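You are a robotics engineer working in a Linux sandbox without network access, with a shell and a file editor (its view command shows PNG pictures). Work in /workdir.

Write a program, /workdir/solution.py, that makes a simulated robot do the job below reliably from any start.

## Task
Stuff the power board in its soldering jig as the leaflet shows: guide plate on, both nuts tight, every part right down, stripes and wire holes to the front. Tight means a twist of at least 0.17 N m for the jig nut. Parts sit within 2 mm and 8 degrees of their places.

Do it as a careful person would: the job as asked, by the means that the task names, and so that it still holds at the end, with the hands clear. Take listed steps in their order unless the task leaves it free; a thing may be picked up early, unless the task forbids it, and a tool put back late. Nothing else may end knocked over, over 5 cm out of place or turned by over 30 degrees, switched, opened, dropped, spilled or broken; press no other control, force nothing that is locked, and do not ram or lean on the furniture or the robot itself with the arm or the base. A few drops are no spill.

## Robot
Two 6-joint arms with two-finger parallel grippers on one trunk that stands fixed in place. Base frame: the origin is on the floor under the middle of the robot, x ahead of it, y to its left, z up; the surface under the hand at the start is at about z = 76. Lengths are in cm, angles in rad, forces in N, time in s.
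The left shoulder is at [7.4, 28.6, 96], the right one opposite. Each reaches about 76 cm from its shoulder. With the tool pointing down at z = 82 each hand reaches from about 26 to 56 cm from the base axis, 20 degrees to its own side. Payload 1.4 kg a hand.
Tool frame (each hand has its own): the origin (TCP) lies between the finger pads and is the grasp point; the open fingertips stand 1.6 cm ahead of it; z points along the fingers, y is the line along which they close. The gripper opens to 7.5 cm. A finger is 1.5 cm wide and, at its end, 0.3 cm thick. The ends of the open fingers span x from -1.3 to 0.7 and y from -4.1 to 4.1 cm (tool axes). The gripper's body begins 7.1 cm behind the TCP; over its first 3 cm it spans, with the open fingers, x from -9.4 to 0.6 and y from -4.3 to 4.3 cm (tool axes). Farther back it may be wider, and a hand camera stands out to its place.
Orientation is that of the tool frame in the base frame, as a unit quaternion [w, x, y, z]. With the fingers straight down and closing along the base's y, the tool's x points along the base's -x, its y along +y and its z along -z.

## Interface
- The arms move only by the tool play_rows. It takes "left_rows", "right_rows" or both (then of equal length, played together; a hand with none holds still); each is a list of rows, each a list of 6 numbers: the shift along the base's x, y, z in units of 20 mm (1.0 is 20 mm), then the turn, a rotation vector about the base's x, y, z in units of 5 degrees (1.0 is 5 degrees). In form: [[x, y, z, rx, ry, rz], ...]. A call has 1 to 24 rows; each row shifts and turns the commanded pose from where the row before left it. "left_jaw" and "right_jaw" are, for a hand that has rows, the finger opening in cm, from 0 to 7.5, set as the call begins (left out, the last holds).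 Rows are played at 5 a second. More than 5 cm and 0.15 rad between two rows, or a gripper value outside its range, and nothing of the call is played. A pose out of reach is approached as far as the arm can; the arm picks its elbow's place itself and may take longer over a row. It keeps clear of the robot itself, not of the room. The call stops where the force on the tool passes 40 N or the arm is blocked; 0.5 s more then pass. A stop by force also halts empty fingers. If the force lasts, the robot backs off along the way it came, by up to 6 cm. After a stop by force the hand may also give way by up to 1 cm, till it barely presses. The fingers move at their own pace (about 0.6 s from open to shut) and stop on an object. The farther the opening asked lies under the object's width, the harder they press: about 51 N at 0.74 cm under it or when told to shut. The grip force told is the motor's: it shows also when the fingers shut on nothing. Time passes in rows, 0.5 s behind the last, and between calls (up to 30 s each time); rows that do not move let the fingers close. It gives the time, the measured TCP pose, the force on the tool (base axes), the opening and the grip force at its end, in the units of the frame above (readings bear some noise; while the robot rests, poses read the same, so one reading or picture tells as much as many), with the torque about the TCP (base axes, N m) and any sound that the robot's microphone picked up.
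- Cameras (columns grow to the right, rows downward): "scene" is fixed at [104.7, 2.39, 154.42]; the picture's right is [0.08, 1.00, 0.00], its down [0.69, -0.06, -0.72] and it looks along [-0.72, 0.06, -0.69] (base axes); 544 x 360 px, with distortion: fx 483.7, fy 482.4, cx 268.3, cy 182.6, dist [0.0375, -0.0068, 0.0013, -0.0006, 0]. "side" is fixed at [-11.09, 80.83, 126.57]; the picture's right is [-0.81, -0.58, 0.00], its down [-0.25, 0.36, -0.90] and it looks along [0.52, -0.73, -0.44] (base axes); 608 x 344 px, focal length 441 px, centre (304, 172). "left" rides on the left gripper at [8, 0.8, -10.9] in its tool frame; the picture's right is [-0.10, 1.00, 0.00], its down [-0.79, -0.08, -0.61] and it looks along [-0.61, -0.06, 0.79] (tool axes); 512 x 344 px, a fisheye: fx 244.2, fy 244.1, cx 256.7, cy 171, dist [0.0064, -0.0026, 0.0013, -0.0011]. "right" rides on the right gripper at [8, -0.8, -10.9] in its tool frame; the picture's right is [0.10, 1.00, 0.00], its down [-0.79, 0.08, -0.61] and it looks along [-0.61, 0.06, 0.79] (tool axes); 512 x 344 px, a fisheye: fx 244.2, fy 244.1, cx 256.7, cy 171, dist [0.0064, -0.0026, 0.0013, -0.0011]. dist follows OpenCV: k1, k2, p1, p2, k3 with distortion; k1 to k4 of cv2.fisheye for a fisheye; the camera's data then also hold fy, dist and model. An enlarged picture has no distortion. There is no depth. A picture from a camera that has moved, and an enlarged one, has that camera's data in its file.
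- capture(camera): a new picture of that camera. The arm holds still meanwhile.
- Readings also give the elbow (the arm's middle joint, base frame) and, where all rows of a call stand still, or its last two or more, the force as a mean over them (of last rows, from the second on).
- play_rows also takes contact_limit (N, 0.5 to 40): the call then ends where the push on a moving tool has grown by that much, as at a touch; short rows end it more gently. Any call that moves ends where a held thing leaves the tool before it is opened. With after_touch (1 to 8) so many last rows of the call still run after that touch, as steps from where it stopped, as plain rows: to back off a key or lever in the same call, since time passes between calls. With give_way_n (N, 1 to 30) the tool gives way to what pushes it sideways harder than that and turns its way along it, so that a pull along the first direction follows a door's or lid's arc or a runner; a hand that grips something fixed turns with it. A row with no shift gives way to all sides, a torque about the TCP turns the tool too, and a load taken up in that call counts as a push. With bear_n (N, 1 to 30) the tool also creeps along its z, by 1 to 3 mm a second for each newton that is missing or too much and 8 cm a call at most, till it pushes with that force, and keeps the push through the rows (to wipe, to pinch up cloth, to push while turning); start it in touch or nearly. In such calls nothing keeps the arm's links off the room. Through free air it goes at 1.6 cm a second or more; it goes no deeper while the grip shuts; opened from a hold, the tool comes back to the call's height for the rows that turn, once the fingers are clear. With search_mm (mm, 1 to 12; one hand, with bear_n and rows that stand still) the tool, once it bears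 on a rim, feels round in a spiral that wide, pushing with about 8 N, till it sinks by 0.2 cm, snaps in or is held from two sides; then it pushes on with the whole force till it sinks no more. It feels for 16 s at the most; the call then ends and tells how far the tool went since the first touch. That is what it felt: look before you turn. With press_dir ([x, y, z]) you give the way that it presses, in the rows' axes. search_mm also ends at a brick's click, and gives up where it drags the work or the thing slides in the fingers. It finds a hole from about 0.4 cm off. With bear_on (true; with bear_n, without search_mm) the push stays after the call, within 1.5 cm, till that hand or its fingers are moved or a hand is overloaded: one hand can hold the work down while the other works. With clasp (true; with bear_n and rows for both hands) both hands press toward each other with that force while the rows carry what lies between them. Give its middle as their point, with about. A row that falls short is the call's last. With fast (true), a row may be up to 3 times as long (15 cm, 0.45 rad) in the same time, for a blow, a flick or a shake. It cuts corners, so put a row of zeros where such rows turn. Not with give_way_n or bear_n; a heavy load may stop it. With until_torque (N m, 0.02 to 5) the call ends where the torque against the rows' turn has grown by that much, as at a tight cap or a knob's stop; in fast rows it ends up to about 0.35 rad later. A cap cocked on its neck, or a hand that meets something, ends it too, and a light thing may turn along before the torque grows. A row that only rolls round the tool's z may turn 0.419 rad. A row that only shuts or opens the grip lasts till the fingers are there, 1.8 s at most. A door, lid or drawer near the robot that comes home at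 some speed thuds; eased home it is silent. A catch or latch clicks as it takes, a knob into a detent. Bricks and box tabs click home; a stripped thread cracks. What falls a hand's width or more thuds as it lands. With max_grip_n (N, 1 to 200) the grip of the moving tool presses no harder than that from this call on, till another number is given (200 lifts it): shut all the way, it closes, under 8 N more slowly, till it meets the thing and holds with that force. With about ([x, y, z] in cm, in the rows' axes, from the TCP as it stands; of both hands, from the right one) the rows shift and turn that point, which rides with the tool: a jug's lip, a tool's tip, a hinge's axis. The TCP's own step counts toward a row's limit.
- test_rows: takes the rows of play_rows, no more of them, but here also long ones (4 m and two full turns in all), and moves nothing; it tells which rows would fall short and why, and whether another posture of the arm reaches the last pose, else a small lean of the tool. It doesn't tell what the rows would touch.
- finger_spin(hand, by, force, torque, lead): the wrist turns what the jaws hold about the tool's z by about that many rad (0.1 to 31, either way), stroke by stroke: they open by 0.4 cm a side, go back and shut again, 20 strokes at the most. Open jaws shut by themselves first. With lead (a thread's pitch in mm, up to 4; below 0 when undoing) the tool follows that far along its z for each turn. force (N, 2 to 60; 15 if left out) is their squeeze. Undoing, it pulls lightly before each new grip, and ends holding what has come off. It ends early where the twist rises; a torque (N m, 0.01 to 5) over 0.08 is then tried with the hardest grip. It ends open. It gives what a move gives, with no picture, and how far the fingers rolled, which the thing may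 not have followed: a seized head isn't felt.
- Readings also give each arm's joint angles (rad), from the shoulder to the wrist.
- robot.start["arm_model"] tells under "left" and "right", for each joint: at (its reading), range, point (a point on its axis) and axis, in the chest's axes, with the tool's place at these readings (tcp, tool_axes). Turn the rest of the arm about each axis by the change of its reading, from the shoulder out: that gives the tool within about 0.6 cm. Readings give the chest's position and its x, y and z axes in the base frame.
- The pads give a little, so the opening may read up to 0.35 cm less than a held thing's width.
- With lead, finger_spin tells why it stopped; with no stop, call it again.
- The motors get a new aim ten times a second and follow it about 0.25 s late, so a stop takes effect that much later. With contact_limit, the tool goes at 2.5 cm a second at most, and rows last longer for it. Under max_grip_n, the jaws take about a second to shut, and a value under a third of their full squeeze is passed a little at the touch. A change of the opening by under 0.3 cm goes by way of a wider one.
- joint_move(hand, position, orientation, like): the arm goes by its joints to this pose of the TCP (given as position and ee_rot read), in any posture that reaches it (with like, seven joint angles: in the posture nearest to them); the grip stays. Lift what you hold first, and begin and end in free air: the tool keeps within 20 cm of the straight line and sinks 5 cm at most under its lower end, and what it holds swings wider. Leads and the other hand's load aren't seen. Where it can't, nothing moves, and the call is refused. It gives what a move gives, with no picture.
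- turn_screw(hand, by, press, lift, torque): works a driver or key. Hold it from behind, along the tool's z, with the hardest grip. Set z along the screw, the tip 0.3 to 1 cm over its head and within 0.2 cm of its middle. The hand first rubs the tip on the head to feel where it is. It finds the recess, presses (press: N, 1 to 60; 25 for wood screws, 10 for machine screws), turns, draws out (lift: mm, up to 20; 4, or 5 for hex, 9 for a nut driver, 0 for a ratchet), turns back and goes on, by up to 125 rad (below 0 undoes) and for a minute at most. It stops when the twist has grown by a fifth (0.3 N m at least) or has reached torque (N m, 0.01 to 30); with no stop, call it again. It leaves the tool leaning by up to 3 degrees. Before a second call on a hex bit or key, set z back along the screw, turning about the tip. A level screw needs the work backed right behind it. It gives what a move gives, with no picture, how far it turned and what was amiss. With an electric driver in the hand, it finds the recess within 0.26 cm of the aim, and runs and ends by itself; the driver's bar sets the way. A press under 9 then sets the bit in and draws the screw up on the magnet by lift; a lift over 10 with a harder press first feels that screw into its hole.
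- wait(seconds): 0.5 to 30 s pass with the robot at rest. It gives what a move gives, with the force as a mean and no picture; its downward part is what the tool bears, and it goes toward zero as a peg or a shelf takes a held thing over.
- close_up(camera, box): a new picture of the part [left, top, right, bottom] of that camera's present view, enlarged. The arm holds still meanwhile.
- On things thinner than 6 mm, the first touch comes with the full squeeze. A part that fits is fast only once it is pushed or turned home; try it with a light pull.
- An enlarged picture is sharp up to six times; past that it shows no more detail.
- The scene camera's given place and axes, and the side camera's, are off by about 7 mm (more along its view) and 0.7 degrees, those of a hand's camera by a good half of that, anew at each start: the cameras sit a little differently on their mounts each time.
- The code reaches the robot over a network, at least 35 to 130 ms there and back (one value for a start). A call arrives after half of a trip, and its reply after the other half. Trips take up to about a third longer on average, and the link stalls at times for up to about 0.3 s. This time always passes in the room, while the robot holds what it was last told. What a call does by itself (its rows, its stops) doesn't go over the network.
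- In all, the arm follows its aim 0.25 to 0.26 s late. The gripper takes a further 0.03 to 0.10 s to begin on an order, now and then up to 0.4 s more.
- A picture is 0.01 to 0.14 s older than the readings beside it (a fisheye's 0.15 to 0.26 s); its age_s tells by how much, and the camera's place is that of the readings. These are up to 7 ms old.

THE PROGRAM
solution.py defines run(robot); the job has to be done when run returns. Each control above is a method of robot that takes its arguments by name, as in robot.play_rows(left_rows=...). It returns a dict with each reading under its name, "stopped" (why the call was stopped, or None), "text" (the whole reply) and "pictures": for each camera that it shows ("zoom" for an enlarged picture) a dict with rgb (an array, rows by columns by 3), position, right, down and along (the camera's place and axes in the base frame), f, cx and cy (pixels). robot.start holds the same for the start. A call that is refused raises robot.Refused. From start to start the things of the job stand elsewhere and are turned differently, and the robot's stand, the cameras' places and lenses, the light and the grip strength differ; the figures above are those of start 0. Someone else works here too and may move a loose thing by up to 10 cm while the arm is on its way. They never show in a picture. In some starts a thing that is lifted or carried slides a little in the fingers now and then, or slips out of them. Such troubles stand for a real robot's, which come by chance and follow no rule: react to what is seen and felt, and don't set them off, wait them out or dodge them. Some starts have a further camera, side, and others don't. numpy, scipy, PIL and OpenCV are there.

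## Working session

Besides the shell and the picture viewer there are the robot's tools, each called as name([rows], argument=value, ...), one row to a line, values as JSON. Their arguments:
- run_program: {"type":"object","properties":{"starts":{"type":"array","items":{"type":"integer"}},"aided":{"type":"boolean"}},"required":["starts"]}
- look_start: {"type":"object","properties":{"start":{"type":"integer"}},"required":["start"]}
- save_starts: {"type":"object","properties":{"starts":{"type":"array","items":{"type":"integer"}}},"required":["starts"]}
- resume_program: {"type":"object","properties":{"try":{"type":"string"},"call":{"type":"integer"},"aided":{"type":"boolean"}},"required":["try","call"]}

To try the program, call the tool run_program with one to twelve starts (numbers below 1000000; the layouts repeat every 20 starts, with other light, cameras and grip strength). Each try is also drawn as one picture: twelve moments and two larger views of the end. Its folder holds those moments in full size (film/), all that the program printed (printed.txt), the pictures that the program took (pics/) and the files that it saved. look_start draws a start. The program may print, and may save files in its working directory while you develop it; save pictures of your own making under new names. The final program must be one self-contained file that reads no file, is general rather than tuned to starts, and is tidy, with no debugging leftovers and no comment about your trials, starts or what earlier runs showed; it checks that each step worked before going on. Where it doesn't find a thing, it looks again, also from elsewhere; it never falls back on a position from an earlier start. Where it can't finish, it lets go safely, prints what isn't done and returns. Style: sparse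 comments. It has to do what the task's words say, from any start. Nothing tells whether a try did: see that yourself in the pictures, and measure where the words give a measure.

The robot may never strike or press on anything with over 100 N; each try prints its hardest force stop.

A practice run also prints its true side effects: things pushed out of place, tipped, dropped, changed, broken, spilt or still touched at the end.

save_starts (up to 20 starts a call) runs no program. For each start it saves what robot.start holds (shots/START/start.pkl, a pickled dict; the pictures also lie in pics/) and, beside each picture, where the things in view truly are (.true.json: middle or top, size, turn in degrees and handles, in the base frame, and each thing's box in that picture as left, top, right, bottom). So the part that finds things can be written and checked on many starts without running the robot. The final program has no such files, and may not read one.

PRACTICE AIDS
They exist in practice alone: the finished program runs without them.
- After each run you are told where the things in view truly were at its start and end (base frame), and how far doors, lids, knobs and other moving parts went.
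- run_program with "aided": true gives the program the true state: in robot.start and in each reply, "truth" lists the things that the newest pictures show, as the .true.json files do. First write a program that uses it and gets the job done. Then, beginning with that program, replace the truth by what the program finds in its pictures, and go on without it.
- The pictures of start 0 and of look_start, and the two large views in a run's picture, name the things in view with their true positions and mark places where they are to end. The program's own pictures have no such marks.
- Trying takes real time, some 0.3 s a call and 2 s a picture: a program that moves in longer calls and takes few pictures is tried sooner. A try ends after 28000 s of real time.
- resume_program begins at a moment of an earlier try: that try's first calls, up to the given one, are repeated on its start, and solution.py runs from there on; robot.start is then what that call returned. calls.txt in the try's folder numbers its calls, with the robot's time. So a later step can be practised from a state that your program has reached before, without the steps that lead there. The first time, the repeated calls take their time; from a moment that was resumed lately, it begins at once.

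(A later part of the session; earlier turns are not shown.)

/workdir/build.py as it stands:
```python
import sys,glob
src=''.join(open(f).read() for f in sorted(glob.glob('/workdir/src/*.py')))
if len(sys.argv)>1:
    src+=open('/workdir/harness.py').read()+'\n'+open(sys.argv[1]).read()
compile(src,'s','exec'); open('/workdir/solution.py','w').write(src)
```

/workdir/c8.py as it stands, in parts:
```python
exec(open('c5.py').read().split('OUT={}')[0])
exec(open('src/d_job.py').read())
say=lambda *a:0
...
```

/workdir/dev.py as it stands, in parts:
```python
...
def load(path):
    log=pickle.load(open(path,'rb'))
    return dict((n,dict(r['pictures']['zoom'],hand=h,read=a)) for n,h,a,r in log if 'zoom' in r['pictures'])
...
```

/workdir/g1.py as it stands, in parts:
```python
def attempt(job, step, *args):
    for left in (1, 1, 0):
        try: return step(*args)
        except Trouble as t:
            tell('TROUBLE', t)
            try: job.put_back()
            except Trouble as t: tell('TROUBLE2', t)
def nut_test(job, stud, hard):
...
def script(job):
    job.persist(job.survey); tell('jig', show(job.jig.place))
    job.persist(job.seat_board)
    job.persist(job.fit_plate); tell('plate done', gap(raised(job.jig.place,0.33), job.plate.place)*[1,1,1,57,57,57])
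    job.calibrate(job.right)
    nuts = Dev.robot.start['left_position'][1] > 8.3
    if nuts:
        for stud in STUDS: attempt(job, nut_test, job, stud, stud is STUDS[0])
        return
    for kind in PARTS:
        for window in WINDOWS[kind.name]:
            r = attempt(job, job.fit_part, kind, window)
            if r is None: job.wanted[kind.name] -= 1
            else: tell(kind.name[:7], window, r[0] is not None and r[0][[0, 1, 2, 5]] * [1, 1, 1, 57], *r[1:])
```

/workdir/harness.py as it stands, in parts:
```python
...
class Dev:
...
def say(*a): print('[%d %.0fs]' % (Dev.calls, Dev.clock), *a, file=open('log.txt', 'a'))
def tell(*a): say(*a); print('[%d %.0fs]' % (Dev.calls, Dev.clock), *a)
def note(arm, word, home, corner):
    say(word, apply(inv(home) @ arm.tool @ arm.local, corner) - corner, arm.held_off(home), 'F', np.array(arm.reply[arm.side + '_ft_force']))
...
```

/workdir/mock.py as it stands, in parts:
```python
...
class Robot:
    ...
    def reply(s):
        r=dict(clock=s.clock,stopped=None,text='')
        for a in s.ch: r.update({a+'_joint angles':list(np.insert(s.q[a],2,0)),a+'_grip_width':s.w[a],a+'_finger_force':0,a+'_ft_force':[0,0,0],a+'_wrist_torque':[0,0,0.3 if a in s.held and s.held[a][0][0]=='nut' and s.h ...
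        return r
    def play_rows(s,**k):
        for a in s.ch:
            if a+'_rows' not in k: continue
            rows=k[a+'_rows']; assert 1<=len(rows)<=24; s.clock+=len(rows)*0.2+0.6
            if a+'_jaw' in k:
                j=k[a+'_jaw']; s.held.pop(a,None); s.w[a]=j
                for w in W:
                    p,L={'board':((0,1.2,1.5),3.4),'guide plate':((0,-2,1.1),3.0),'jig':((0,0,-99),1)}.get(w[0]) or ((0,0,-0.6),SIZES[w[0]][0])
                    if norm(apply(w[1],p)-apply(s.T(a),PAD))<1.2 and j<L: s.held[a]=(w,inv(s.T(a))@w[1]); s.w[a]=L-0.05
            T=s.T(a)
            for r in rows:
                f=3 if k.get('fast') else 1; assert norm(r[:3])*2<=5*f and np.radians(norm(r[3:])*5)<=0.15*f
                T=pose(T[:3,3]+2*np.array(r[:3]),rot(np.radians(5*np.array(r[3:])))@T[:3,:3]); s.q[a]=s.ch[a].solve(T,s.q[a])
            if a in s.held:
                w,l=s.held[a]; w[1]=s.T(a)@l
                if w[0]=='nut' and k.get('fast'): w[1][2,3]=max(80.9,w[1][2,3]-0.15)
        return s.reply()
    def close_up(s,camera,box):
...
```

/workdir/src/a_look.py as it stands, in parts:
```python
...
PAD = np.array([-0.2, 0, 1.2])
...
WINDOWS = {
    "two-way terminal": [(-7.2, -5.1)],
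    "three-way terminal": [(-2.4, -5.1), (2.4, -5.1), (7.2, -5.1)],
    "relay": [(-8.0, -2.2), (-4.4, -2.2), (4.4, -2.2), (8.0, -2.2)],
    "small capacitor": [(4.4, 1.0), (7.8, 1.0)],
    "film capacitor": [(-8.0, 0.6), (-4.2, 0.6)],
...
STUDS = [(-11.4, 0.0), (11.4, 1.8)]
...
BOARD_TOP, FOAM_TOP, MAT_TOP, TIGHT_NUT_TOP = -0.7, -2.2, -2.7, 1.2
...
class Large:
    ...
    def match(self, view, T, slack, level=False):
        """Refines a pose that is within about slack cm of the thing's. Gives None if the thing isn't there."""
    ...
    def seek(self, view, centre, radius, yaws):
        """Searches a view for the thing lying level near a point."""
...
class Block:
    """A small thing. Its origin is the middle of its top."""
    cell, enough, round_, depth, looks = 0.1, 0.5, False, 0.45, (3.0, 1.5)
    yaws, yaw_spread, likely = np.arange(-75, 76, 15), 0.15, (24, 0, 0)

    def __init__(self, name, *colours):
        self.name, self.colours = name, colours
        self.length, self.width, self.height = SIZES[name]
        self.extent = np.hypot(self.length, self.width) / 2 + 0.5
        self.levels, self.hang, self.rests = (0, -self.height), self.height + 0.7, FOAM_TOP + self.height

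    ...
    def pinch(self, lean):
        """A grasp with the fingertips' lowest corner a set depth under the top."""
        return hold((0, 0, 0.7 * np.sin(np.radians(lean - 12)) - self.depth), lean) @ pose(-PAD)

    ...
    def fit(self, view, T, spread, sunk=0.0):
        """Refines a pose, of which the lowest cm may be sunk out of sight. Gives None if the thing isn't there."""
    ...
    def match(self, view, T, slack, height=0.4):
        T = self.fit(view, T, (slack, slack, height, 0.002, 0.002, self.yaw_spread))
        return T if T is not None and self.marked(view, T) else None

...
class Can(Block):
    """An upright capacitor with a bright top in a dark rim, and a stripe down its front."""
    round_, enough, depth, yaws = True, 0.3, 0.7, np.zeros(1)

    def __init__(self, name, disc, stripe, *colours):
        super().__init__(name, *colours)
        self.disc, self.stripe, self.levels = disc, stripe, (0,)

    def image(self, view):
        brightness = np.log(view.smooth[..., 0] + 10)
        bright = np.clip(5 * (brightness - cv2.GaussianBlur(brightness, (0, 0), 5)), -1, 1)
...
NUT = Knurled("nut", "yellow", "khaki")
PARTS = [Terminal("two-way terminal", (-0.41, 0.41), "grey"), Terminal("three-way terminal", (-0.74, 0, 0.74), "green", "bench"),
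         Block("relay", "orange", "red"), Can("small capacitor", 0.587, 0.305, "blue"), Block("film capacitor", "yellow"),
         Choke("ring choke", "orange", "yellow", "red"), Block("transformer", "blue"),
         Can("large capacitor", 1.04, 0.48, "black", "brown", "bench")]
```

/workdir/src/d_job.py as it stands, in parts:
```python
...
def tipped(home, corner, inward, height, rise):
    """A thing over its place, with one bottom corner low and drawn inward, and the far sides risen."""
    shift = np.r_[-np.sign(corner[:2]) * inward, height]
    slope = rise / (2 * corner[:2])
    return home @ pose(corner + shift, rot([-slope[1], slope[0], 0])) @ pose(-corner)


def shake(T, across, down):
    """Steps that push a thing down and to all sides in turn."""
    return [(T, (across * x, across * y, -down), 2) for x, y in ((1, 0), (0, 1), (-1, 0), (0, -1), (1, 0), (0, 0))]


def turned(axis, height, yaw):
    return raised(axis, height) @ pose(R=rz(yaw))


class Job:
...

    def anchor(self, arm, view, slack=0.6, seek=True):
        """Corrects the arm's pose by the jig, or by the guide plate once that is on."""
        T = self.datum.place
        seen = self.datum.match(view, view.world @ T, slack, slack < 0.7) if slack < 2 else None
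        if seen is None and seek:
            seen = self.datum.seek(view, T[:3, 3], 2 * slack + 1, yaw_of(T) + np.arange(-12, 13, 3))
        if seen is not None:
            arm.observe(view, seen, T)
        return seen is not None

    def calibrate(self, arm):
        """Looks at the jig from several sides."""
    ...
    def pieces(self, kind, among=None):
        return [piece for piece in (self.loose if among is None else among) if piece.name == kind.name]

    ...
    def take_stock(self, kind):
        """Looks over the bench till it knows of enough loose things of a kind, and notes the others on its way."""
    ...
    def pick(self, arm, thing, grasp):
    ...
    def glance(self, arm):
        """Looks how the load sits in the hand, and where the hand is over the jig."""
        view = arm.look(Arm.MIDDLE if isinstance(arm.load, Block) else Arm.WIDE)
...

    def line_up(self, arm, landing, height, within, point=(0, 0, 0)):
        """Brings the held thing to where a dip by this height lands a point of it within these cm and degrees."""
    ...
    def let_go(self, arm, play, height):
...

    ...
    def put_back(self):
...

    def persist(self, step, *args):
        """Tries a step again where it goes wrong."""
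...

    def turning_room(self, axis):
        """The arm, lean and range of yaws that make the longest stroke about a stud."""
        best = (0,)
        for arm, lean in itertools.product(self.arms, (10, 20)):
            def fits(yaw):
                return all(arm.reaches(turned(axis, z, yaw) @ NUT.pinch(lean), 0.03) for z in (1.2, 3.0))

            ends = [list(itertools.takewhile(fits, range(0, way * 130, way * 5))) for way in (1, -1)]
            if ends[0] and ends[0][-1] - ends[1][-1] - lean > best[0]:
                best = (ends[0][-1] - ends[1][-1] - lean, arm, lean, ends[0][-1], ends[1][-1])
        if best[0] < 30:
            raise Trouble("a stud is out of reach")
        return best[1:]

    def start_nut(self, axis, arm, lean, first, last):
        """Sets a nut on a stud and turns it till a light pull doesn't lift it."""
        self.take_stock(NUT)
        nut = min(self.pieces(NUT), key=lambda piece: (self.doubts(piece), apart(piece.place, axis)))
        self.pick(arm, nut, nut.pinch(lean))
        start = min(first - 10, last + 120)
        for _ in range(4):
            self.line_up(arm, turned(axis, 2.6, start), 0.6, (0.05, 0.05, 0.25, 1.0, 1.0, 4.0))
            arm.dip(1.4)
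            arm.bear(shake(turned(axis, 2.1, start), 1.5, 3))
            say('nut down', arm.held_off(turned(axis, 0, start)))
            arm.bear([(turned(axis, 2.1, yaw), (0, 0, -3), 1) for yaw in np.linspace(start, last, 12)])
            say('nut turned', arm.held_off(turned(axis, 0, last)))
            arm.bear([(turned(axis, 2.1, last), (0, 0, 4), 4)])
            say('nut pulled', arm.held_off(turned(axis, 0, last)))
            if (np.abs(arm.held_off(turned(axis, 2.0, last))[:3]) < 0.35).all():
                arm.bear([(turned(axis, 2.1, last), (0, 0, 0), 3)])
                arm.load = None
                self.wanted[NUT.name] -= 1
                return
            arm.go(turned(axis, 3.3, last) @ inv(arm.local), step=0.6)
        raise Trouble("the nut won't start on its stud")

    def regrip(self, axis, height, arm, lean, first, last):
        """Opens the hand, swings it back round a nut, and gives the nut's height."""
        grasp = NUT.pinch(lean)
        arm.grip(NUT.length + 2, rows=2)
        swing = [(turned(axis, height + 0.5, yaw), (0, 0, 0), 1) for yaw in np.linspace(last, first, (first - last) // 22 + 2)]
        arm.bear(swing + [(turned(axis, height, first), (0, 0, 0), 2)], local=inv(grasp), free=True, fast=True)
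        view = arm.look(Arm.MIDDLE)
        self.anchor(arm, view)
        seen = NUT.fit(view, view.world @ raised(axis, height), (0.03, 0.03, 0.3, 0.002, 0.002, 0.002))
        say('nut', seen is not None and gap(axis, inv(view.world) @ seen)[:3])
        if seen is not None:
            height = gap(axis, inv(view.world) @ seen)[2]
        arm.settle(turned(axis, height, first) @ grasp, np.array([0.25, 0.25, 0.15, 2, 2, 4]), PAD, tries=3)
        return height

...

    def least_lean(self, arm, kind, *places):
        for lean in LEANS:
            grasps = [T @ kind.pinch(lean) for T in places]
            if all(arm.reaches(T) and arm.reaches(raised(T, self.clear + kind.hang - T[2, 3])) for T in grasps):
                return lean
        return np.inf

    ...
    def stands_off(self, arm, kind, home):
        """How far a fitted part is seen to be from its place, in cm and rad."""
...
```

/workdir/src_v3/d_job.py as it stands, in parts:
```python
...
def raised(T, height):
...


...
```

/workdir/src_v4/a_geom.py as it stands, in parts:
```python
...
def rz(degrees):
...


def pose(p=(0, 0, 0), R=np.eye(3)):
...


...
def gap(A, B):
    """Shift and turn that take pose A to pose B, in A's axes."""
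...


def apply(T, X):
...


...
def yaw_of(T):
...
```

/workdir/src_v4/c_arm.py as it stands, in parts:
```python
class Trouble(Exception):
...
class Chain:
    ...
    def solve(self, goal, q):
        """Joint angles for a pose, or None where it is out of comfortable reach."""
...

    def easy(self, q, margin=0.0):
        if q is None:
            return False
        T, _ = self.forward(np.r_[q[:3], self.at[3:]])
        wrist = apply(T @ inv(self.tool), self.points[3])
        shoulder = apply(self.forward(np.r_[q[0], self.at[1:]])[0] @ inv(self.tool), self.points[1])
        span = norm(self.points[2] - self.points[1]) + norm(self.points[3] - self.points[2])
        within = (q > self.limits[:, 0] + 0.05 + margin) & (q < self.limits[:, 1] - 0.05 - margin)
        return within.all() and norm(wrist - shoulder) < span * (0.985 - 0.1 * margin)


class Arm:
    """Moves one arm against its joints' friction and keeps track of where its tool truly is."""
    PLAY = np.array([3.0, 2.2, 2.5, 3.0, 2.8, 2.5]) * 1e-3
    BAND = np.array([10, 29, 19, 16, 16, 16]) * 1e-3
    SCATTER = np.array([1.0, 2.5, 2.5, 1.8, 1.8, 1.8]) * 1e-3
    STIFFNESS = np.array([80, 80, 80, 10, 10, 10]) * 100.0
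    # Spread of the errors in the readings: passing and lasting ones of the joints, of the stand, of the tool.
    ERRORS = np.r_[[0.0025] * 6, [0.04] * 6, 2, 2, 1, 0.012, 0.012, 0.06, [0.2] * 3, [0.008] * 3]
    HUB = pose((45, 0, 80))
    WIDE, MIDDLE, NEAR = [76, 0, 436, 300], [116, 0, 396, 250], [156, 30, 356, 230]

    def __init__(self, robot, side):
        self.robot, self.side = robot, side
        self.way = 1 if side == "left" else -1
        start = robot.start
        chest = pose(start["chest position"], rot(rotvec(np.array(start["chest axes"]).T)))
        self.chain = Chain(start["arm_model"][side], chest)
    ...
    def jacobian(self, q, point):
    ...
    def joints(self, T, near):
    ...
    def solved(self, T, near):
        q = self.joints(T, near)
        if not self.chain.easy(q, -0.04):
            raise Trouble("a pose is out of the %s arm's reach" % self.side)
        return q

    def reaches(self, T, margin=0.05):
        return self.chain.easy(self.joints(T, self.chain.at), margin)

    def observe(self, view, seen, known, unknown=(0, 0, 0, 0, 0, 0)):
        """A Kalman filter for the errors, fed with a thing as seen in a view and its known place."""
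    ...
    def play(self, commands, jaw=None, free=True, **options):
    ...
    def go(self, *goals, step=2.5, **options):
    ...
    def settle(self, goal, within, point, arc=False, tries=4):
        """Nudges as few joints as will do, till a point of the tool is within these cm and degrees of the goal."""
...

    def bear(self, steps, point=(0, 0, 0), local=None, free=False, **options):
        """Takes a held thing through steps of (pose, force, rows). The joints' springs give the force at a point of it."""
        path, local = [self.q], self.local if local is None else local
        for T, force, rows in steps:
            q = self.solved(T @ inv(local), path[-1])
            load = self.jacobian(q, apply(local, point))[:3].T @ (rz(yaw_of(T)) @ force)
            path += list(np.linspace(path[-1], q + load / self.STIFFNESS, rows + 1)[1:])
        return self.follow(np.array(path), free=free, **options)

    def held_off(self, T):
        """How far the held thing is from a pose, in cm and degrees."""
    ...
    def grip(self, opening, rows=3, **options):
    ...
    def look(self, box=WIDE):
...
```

```bash
cd /workdir && cp -r src src_v5 && python - <<'E'
import re
def sub(f,a,b,n=1):
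    s=open(f).read(); assert s.count(a)>=1,(f,a); open(f,'w').write(s.replace(a,b) if n==0 else s.replace(a,b,n))
A='src/c_arm.py'; J='src/d_job.py'; L='src/a_look.py'
sub(A,'''    def easy(self, q, margin=0.0):
        if q is None:''','''    def easy(self, q, margin, stretch):
        """Whether the joints keep a margin to their limits, and the elbow is stretched no more than this share."""
        if q is None:''')
sub(A,'''        within = (q > self.limits[:, 0] + 0.05 + margin) & (q < self.limits[:, 1] - 0.05 - margin)
        return within.all() and norm(wrist - shoulder) < span * (0.985 - 0.1 * margin)''','''        within = (q > self.limits[:, 0] + margin) & (q < self.limits[:, 1] - margin)
        return within.all() and norm(wrist - shoulder) < span * stretch''')
sub(A,'''        q = self.joints(T, near)
        if not self.chain.easy(q, -0.04):
            raise Trouble("a pose is out of the %s arm's reach" % self.side)
        return q

    def reaches(self, T, margin=0.05):
        return self.chain.easy(self.joints(T, self.chain.at), margin)
''','''        """Joint angles for a pose, which is drawn toward the shoulder where it is just out of reach."""
        back = (self.chain.points[0] - T[:3, 3]) * (1, 1, 0)
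        near = np.r_[near[:2], max(near[2], 0.6), near[3:]]
        for shortfall in np.arange(0, 4, 0.1):
            q = self.joints(pose(back / norm(back) * shortfall) @ T, near)
            if self.chain.easy(q, 0.0, 0.989):
                return q
        raise Trouble("a pose is out of the %s arm's reach" % self.side)

    def reaches(self, T, stretch=0.978):
        return self.chain.easy(self.joints(T, self.chain.at), 0.09, stretch)
''')
sub(A,'''    def bear(self, steps,''','''    def creep(self, steps, point):
        """Takes a point of the held thing through short steps of (pose, force, rows) by the shoulder and wrist alone."""
        J, here = self.jacobian(self.q, apply(self.local, point)), apply(self.tool @ self.local, point)
        turn, commands = np.zeros(6), []
        for T, force, rows in steps:
            before, turn = turn, np.zeros(6)
            turn[self.NIMBLE] = np.linalg.solve(J[np.ix_([0, 1, 2, 5], self.NIMBLE)], np.r_[apply(T, point) - here, 0])
            strain = J[:3].T @ (rz(yaw_of(T)) @ force) / self.STIFFNESS
            lead = np.clip((turn - before) / 0.002, -1, 1) * self.band
            commands += list(self.q + strain + lead + np.linspace(before, turn, rows + 1)[1:])
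        self.play(commands + commands[-1:], free=False)

    def bear(self, steps,''')
sub(A,"    HUB = pose","    NIMBLE = [1, 3, 4, 5]\n    HUB = pose")
sub(L,"cell, enough, round_, depth, looks = 0.1, 0.5, False, 0.45,","cell, enough, round_, depth, looks = 0.1, 0.5, False, 0.8,")
sub(L,"round_, enough, depth, yaws = True, 0.3, 0.7,","round_, enough, depth, yaws = True, 0.3, 1.1,")
sub(J,'''    def anchor(self, arm, view, slack=0.6, seek=True):
        """Corrects the arm's pose by the jig, or by the guide plate once that is on."""
        T = self.datum.place
        seen = self.datum.match(view, view.world @ T, slack, slack < 0.7) if slack < 2 else None
        if seen is None and seek:
            seen = self.datum.seek(view, T[:3, 3], 2 * slack + 1, yaw_of(T) + np.arange(-12, 13, 3))
        if seen is not None:
            arm.observe(view, seen, T)
        return seen is not None
''','''    def anchor(self, arm, view, slack=0.6, seek=True):
        """Corrects the arm's pose by the jig, or by the guide plate once that is on."""
        T = self.datum.place
        seen = self.datum.match(view, view.world @ T, slack, slack < 0.7) if slack < 2 else None
        if seen is None and seek:
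            seen = self.datum.seek(view, T[:3, 3], 2 * slack + 1, yaw_of(T) + np.arange(-12, 13, 3))
        if seen is None or not seek and view.points < 100:
            return False
        arm.observe(view, seen, T)
        return True
''')
s=open(J).read()
a=s.index("    def turning_room"); b=s.index("    def start_nut")
s=s[:a]+'''    def turning_room(self, axis):
        """The arm, lean and range of yaws that make the longest stroke about a stud."""
        best = (0,)
        for arm, lean in itertools.product(self.arms, (10, 18, 25)):
            def fits(yaw):
                return all(arm.reaches(turned(axis, z, yaw) @ NUT.pinch(lean), 0.945) for z in (1.2, 3.0))

            ends = [list(itertools.takewhile(fits, range(0, way * 130, way * 5))) for way in (1, -1)]
            if ends[0] and ends[0][-1] - ends[1][-1] - 2 * lean > best[0]:
                best = (ends[0][-1] - ends[1][-1] - 2 * lean, arm, lean, ends[0][-1], ends[1][-1])
        if best[0] < 20:
            raise Trouble("a stud is out of reach")
        return best[1:]

'''+s[b:]
a=s.index("    def regrip"); b=s.index("    def least_lean")
s=s[:a]+'''    def regrip(self, axis, height, arm, lean, first):
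        """Opens the hand, swings it back round a nut, and gives the nut's height."""
        grasp = NUT.pinch(lean)
        now = yaw_of(inv(axis) @ arm.tool @ inv(grasp))
        arm.grip(NUT.length + 2, rows=2)
        swing = [(turned(axis, height + 0.5, yaw), (0, 0, 0), 1) for yaw in np.linspace(now, first, int(abs(first - now) / 22) + 2)]
        arm.bear(swing + [(turned(axis, height, first), (0, 0, 0), 2)], local=inv(grasp), free=True, fast=True)
        view = arm.look(Arm.MIDDLE)
        self.anchor(arm, view)
        seen = NUT.fit(view, view.world @ raised(axis, height), (0.03, 0.03, 0.3, 0.002, 0.002, 0.002))
        say('nut', seen is not None and gap(axis, inv(view.world) @ seen)[:3])
        if seen is not None:
            height = gap(axis, inv(view.world) @ seen)[2]
        arm.settle(turned(axis, height, first) @ grasp, np.array([0.25, 0.25, 0.15, 2, 2, 4]), PAD, tries=3)
        return height

    def twist(self, arm, axis, height, first, last, step, **options):
        steps = [(turned(axis, height, yaw), (0, 0, 0), 1) for yaw in np.linspace(first, last, int((first - last) / step) + 2)]
        arm.bear(steps, local=inv(arm.tool) @ turned(axis, height, first), **options)

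    def tighten(self, axis, arm, lean, first, last):
        """Runs a nut down with a light grip, then turns it with a firm one till it has twice stopped the hand."""
        heights, stops = [2.0], 0
        for _ in range(50):
            height = self.regrip(axis, heights[-1], arm, lean, first)
            heights.append(height)
            if height > 1.48 and (len(heights) < 6 or height < heights[-5] - 0.06):
                arm.grip(NUT.length - 0.3, rows=2)
                self.twist(arm, axis, height, first, last, 16, fast=True)
                say('stroke', height, arm.reply[arm.side + "_wrist_torque"][2], arm.squeeze, arm.opening)
                continue
            arm.grip(NUT.length - 0.7)
            self.twist(arm, axis, height, first, last, 4, until_torque=0.3)
            say('firm stroke', height, arm.reply[arm.side + "_wrist_torque"][2], arm.squeeze, arm.opening, first - yaw_of(inv(axis) @ arm.tool @ inv(NUT.pinch(lean))), arm.reply["stopped"])
            stops = stops + 1 if "torque" in (arm.reply["stopped"] or "") else 0
            if stops == 2:
                break
        self.let_go(arm, 2.0, 3)
        if stops < 2 or height > 1.55:
            raise Trouble("a nut won't go tight")

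    def fit_nut(self, stud):
        axis = self.plate.place @ pose((*stud, 0))
        room = self.turning_room(axis)
        self.persist(self.start_nut, axis, *room)
        tell('nut started', room[0].side, room[1:])
        self.tighten(axis, *room)

'''+s[b:]
open(J,'w').write(s)
E
grep -n "easy(\|reaches(" src/*.py; grep -h "CALL" runs/*/log.txt runs/*/printed.txt 2>/dev/null | grep -i "torque" | head -5 | cut -c1-400
python - <<'E'
import pickle
for n in range(20):
    try: s=pickle.load(open('/workdir/shots/%d/start.pkl'%n,'rb')); print(n,s['left_position'],end='; ')
    except Exception as e: pass
E
```

```text
src/c_arm.py:40:    def easy(self, q, margin, stretch):
src/c_arm.py:117:            if self.chain.easy(q, 0.0, 0.989):
src/c_arm.py:121:    def reaches(self, T, stretch=0.978):
src/c_arm.py:122:        return self.chain.easy(self.joints(T, self.chain.at), 0.09, stretch)
src/d_job.py:55:            if arm.reaches(T):
src/d_job.py:301:                return all(arm.reaches(turned(axis, z, yaw) @ NUT.pinch(lean), 0.945) for z in (1.2, 3.0))
src/d_job.py:384:            if all(arm.reaches(T) and arm.reaches(raised(T, self.clear + kind.hang - T[2, 3])) for T in grasps):
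0 [26.96, 4.71, 98.92]; 1 [26.21, 8.1, 98.81]; 2 [26.81, 5.75, 98.94]; 3 [25.93, 8.41, 98.78]; 4 [26.06, 8.77, 98.7]; 5 [26.99, 4.85, 98.87]; 6 [26.34, 5.91, 98.89]; 7 [25.9, 8.09, 98.81]; 8 [26.94, 5.0, 98.94]; 9 [26.76, 5.66, 98.92]; 10 [26.31, 7.39, 98.79]; 11 [26.27, 6.52, 101.48]; 12 [31.13, 11.47, 98.81]; 13 [26.5, 5.6, 99.0]; 14 [31.64, 10.9, 98.82]; 15 [26.03, 8.95, 98.68]; 16 [27.07, 4.5, 98.94]; 17 [26.81, 5.84, 100.94]; 18 [26.69, 4.65, 98.94]; 19 [26.42, 7.35, 98.79]; 
```

```bash
cd /workdir && sed -i 's/stops = stops + 1 if "torque" in (arm.reply\["stopped"\] or "") else 0/stops = stops + 1 if arm.reply["stopped"] and "held thing" not in arm.reply["stopped"] else 0/' src/d_job.py && cat > x3.py <<'E'
BIAS = np.array([0, -0.1, 0.1])
VARIANTS = [(-1, 1, 3), (1, 1, 3), (-1, 0, 3), (1, 0, 3), (-1, 1, 2), (1, 1, 2), (-1, 1, 4.5), (1, 1, 4.5)]
def trial(job, arm, home, ty, big, push):
    part = arm.load
    half = np.array([part.length, part.width]) * (0.354 if part.round_ else 0.5)
    rise = min(0.3, 0.36 * half.min()) * (1 if big else 0.6)
    aim = home @ pose(BIAS)
    def at(inward, height): return tipped(aim, corner, inward, height, rise)
    for ty in (ty, -1):
        toward = np.array([-arm.way, ty]); corner = np.r_[toward * half, -part.height]
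        if arm.reaches(at(0, 1.6) @ inv(arm.local), 0.98): break
    def force(x, y, z): return np.r_[toward * (x, y), -z]
    out = []
    def mark(word):
        c = apply(inv(aim) @ arm.tool @ arm.local, corner) - corner
        note(arm, word, aim, corner); out.append('%s %5.2f %5.2f %5.2f' % (word[:2], *(-toward * c[:2]), c[2])); return c
    n = Dev.calls
    job.line_up(arm, at(0, 1.2), 0.35, (0.12, 0.12, 0.25, 1.5, 1.5, 0.6), corner)
    mark('hover')
    arm.creep([(at(0, 1.15), force(0, 0, 0), 2), (at(0.22, 0.8), force(0, 0, 0), 2), (at(0.22, 0.55 - rise), force(0, 0, 0), 2)], corner)
    level = min(mark('dipped')[2], 0.85 - rise) - 0.1
    arm.creep([(at((-0.1, 0.22), level), force(push, 0, 0.5), 3), (at(-0.1, level - 0.05), force(0.3 * push, push, 0.5), 3),
               (at((-0.2, -0.1), level - 0.07), force(push, 0.5 * push, 0.5), 2)], corner)
    mark('pushed')
    arm.bear([(at(0, level), force(2, 2, 1.5), 1), (raised(aim, 0.35), force(1.5, 1.5, 2), 5)], corner)
    mark('righted')
    arm.creep([(raised(aim, -0.1), force(1, 1, 4), 3), (raised(aim, -0.2), force(0, 0, 5), 2)], corner)
    c = mark('seated')
    stage = 0
    if 0.2 < c[2] < 1.0:
        stage = 1
        arm.bear([(turned(aim, 0.2, yaw), force(1.5, 1.5, 2.5), 2) for yaw in (2, -2, 2, 0)] + [(aim, force(0, 0, 4), 2)], corner)
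        c = mark('wiggled')
    if 0.2 < c[2] < 1.0:
        stage = 2
        arm.bear(shake(aim, 3, 2), (0, 0, -part.height))
        c = mark('xshaken')
    say('TRIAL', part.name[:7].replace(' ', '_'), arm.side, Dev.lean, 'ty', ty, 'big', big, 'push', push, 'stage', stage if c[2] < 0.2 else 9, 'calls', Dev.calls - n,
        'rise %.2f yaw %.1f |' % (rise, arm.held_off(aim)[5]), ' | '.join(out))
    return stage if c[2] < 0.2 else 9
def trials(job, k, w, side, least, n=8):
    kind = PARTS[k]; window = WINDOWS[kind.name][w]; arm = getattr(job, side)
    home = job.plate.place @ pose((*window, BOARD_TOP + kind.height))
    job.wanted[kind.name] = len(WINDOWS[kind.name]) - len([b for b in job.plate.blocks if b[2:4] == (kind.length, kind.width)])
    job.take_stock(kind)
    lean, piece = min(((job.least_lean(arm, kind, p.place, home), p) for p in job.pieces(kind)), key=lambda a: a[0])
    Dev.lean = lean = max(lean, least)
    job.pick(arm, piece, piece.pinch(lean))
    res = []
    for i in range(n + 4):
        res.append(trial(job, arm, home, *VARIANTS[(i + Dev.shift) % 8]))
        if i >= n - 1 and res[-1] < 9 or i == n + 3: break
        arm.go(raised(arm.tool, 2.0 - arm.held_off(home)[2]), step=0.6)
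        job.glance(arm)
    job.glance(arm)
    job.let_go(arm, 0.8, 2.5)
    job.plate.blocks.append((*window, kind.length, kind.width, BOARD_TOP + kind.height))
    r = job.stands_off(arm, kind, home)
    tell(kind.name[:7], side, lean, ''.join(map(str, res)), r is not None and r[[0, 1, 2, 5]] * [1, 1, 1, 57])
def attempt(job, step, *args):
    for left in (1, 0):
        try: return step(*args)
        except Trouble as t:
            tell('TROUBLE', t)
            try: job.put_back()
            except Trouble as t: tell('TROUBLE2', t)
def script(job):
    y = round(Dev.robot.start['left_position'][1], 1)
    Dev.shift = int(y * 10) % 8
    job.persist(job.survey)
    job.persist(job.seat_board)
    job.persist(job.fit_plate)
    job.calibrate(job.right); say('plate done')
    if y > 8.3:
        for stud in STUDS: attempt(job, job.fit_nut, stud); tell('nut done')
        attempt(job, trials, job, 5, 0, 'right', 0)
    elif y > 5.8:
        for a in ((1, 0, 'left', 30), (2, 1, 'left', 39), (4, 0, 'left', 33), (4, 1, 'left', 45)): attempt(job, trials, job, *a)
    else:
        for a in ((0, 0, 'left', 12), (3, 0, 'right', 24), (6, 0, 'left', 39), (7, 0, 'right', 33)): attempt(job, trials, job, *a)
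E
python build.py x3.py && for s in 3 1 0; do timeout 500 python mock.py $s 2>&1 | tail -12; done; grep TRIAL /tmp/mock/log.txt | head -3
```

```text
  File "/workdir/solution.py", line 1511, in attempt
    try: return step(*args)
                ~~~~^^^^^^^
  File "/workdir/solution.py", line 1301, in fit_nut
    self.persist(self.start_nut, axis, *room)
    ~~~~~~~~~~~~^^^^^^^^^^^^^^^^^^^^^^^^^^^^^
  File "/workdir/solution.py", line 1161, in persist
    return step(*args)
  File "/workdir/solution.py", line 1237, in start_nut
    nut = min(self.pieces(NUT), key=lambda piece: (self.doubts(piece), apart(piece.place, axis)))
ValueError: min() iterable argument is empty
[792 2017s] END wall 65
[156 225s] three-w left 30 00000000 [-0.   -0.11 -0.12 -0.  ]
[233 332s] relay left 39 00000000 [-0.   -0.11 -0.13 -0.  ]
[310 439s] film ca left 33 00000000 [-0.   -0.11 -0.12  0.  ]
[387 547s] film ca left 45 00000000 [-0.   -0.12 -0.13 -0.  ]
[387 547s] END wall 21
[148 216s] two-way left 12 00000000 [ 0.   -0.1  -0.12  0.  ]
[230 332s] small c right 24 00000000 [ 0.   -0.11 -0.13  0.01]
[308 443s] transfo left 39 00000000 [-0.   -0.11 -0.13  0.  ]
[392 561s] large c right 36 00000000 [ 0.   -0.11 -0.13  0.01]
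[392 561s] END wall 21
[87 130s] TRIAL two-way left 12 ty 1 big 1 push 4.5 stage 0 calls 8 rise 0.25 yaw 0.0 | ho  0.04 -0.15  1.55 | di  0.21  0.24  0.30 | pu -0.23 -0.12  0.14 | ri -0.01 -0.01  0.35 | se -0.00  0.01 -0.21
[95 142s] TRIAL two-way left 12 ty -1 big 1 push 3 stage 0 calls 6 rise 0.25 yaw 0.0 | ho  0.05  0.15  1.55 | di  0.21  0.20  0.29 | pu -0.22 -0.12  0.12 | ri -0.01 -0.02  0.34 | se -0.00 -0.01 -0.21
[103 154s] TRIAL two-way left 12 ty 1 big 1 push 3 stage 0 calls 6 rise 0.25 yaw 0.0 | ho  0.04 -0.15  1.55 | di  0.21  0.24  0.30 | pu -0.22 -0.11  0.14 | ri -0.01 -0.01  0.35 | se -0.00  0.01 -0.21
```

```bash
cd /workdir && python - <<'E'
s=open('mock.py').read()
s=s.replace("                if w[0]=='nut' and k.get('fast'): w[1][2,3]=max(80.9,w[1][2,3]-0.15)\n","""                if w[0]=='nut' and k.get('until_torque') and w[1][2,3]<81.0: return dict(s.reply(),stopped='torque')
                if w[0]=='nut' and (k.get('fast') or k.get('until_torque')): w[1][2,3]=max(80.9,w[1][2,3]-0.15)
""")
open('mock.py','w').write(s)
E
timeout 500 python mock.py 3 2>&1 | tail -12
```

```text
[88 133s] nut started left (10, 100, -125)
[138 230s] nut done
[156 263s] nut started right (25, 105, -35)
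[200 338s] nut done
[279 448s] ring ch right 48 00000000 [ 0.01 -0.11 -0.14  0.  ]
[279 448s] END wall 16
```

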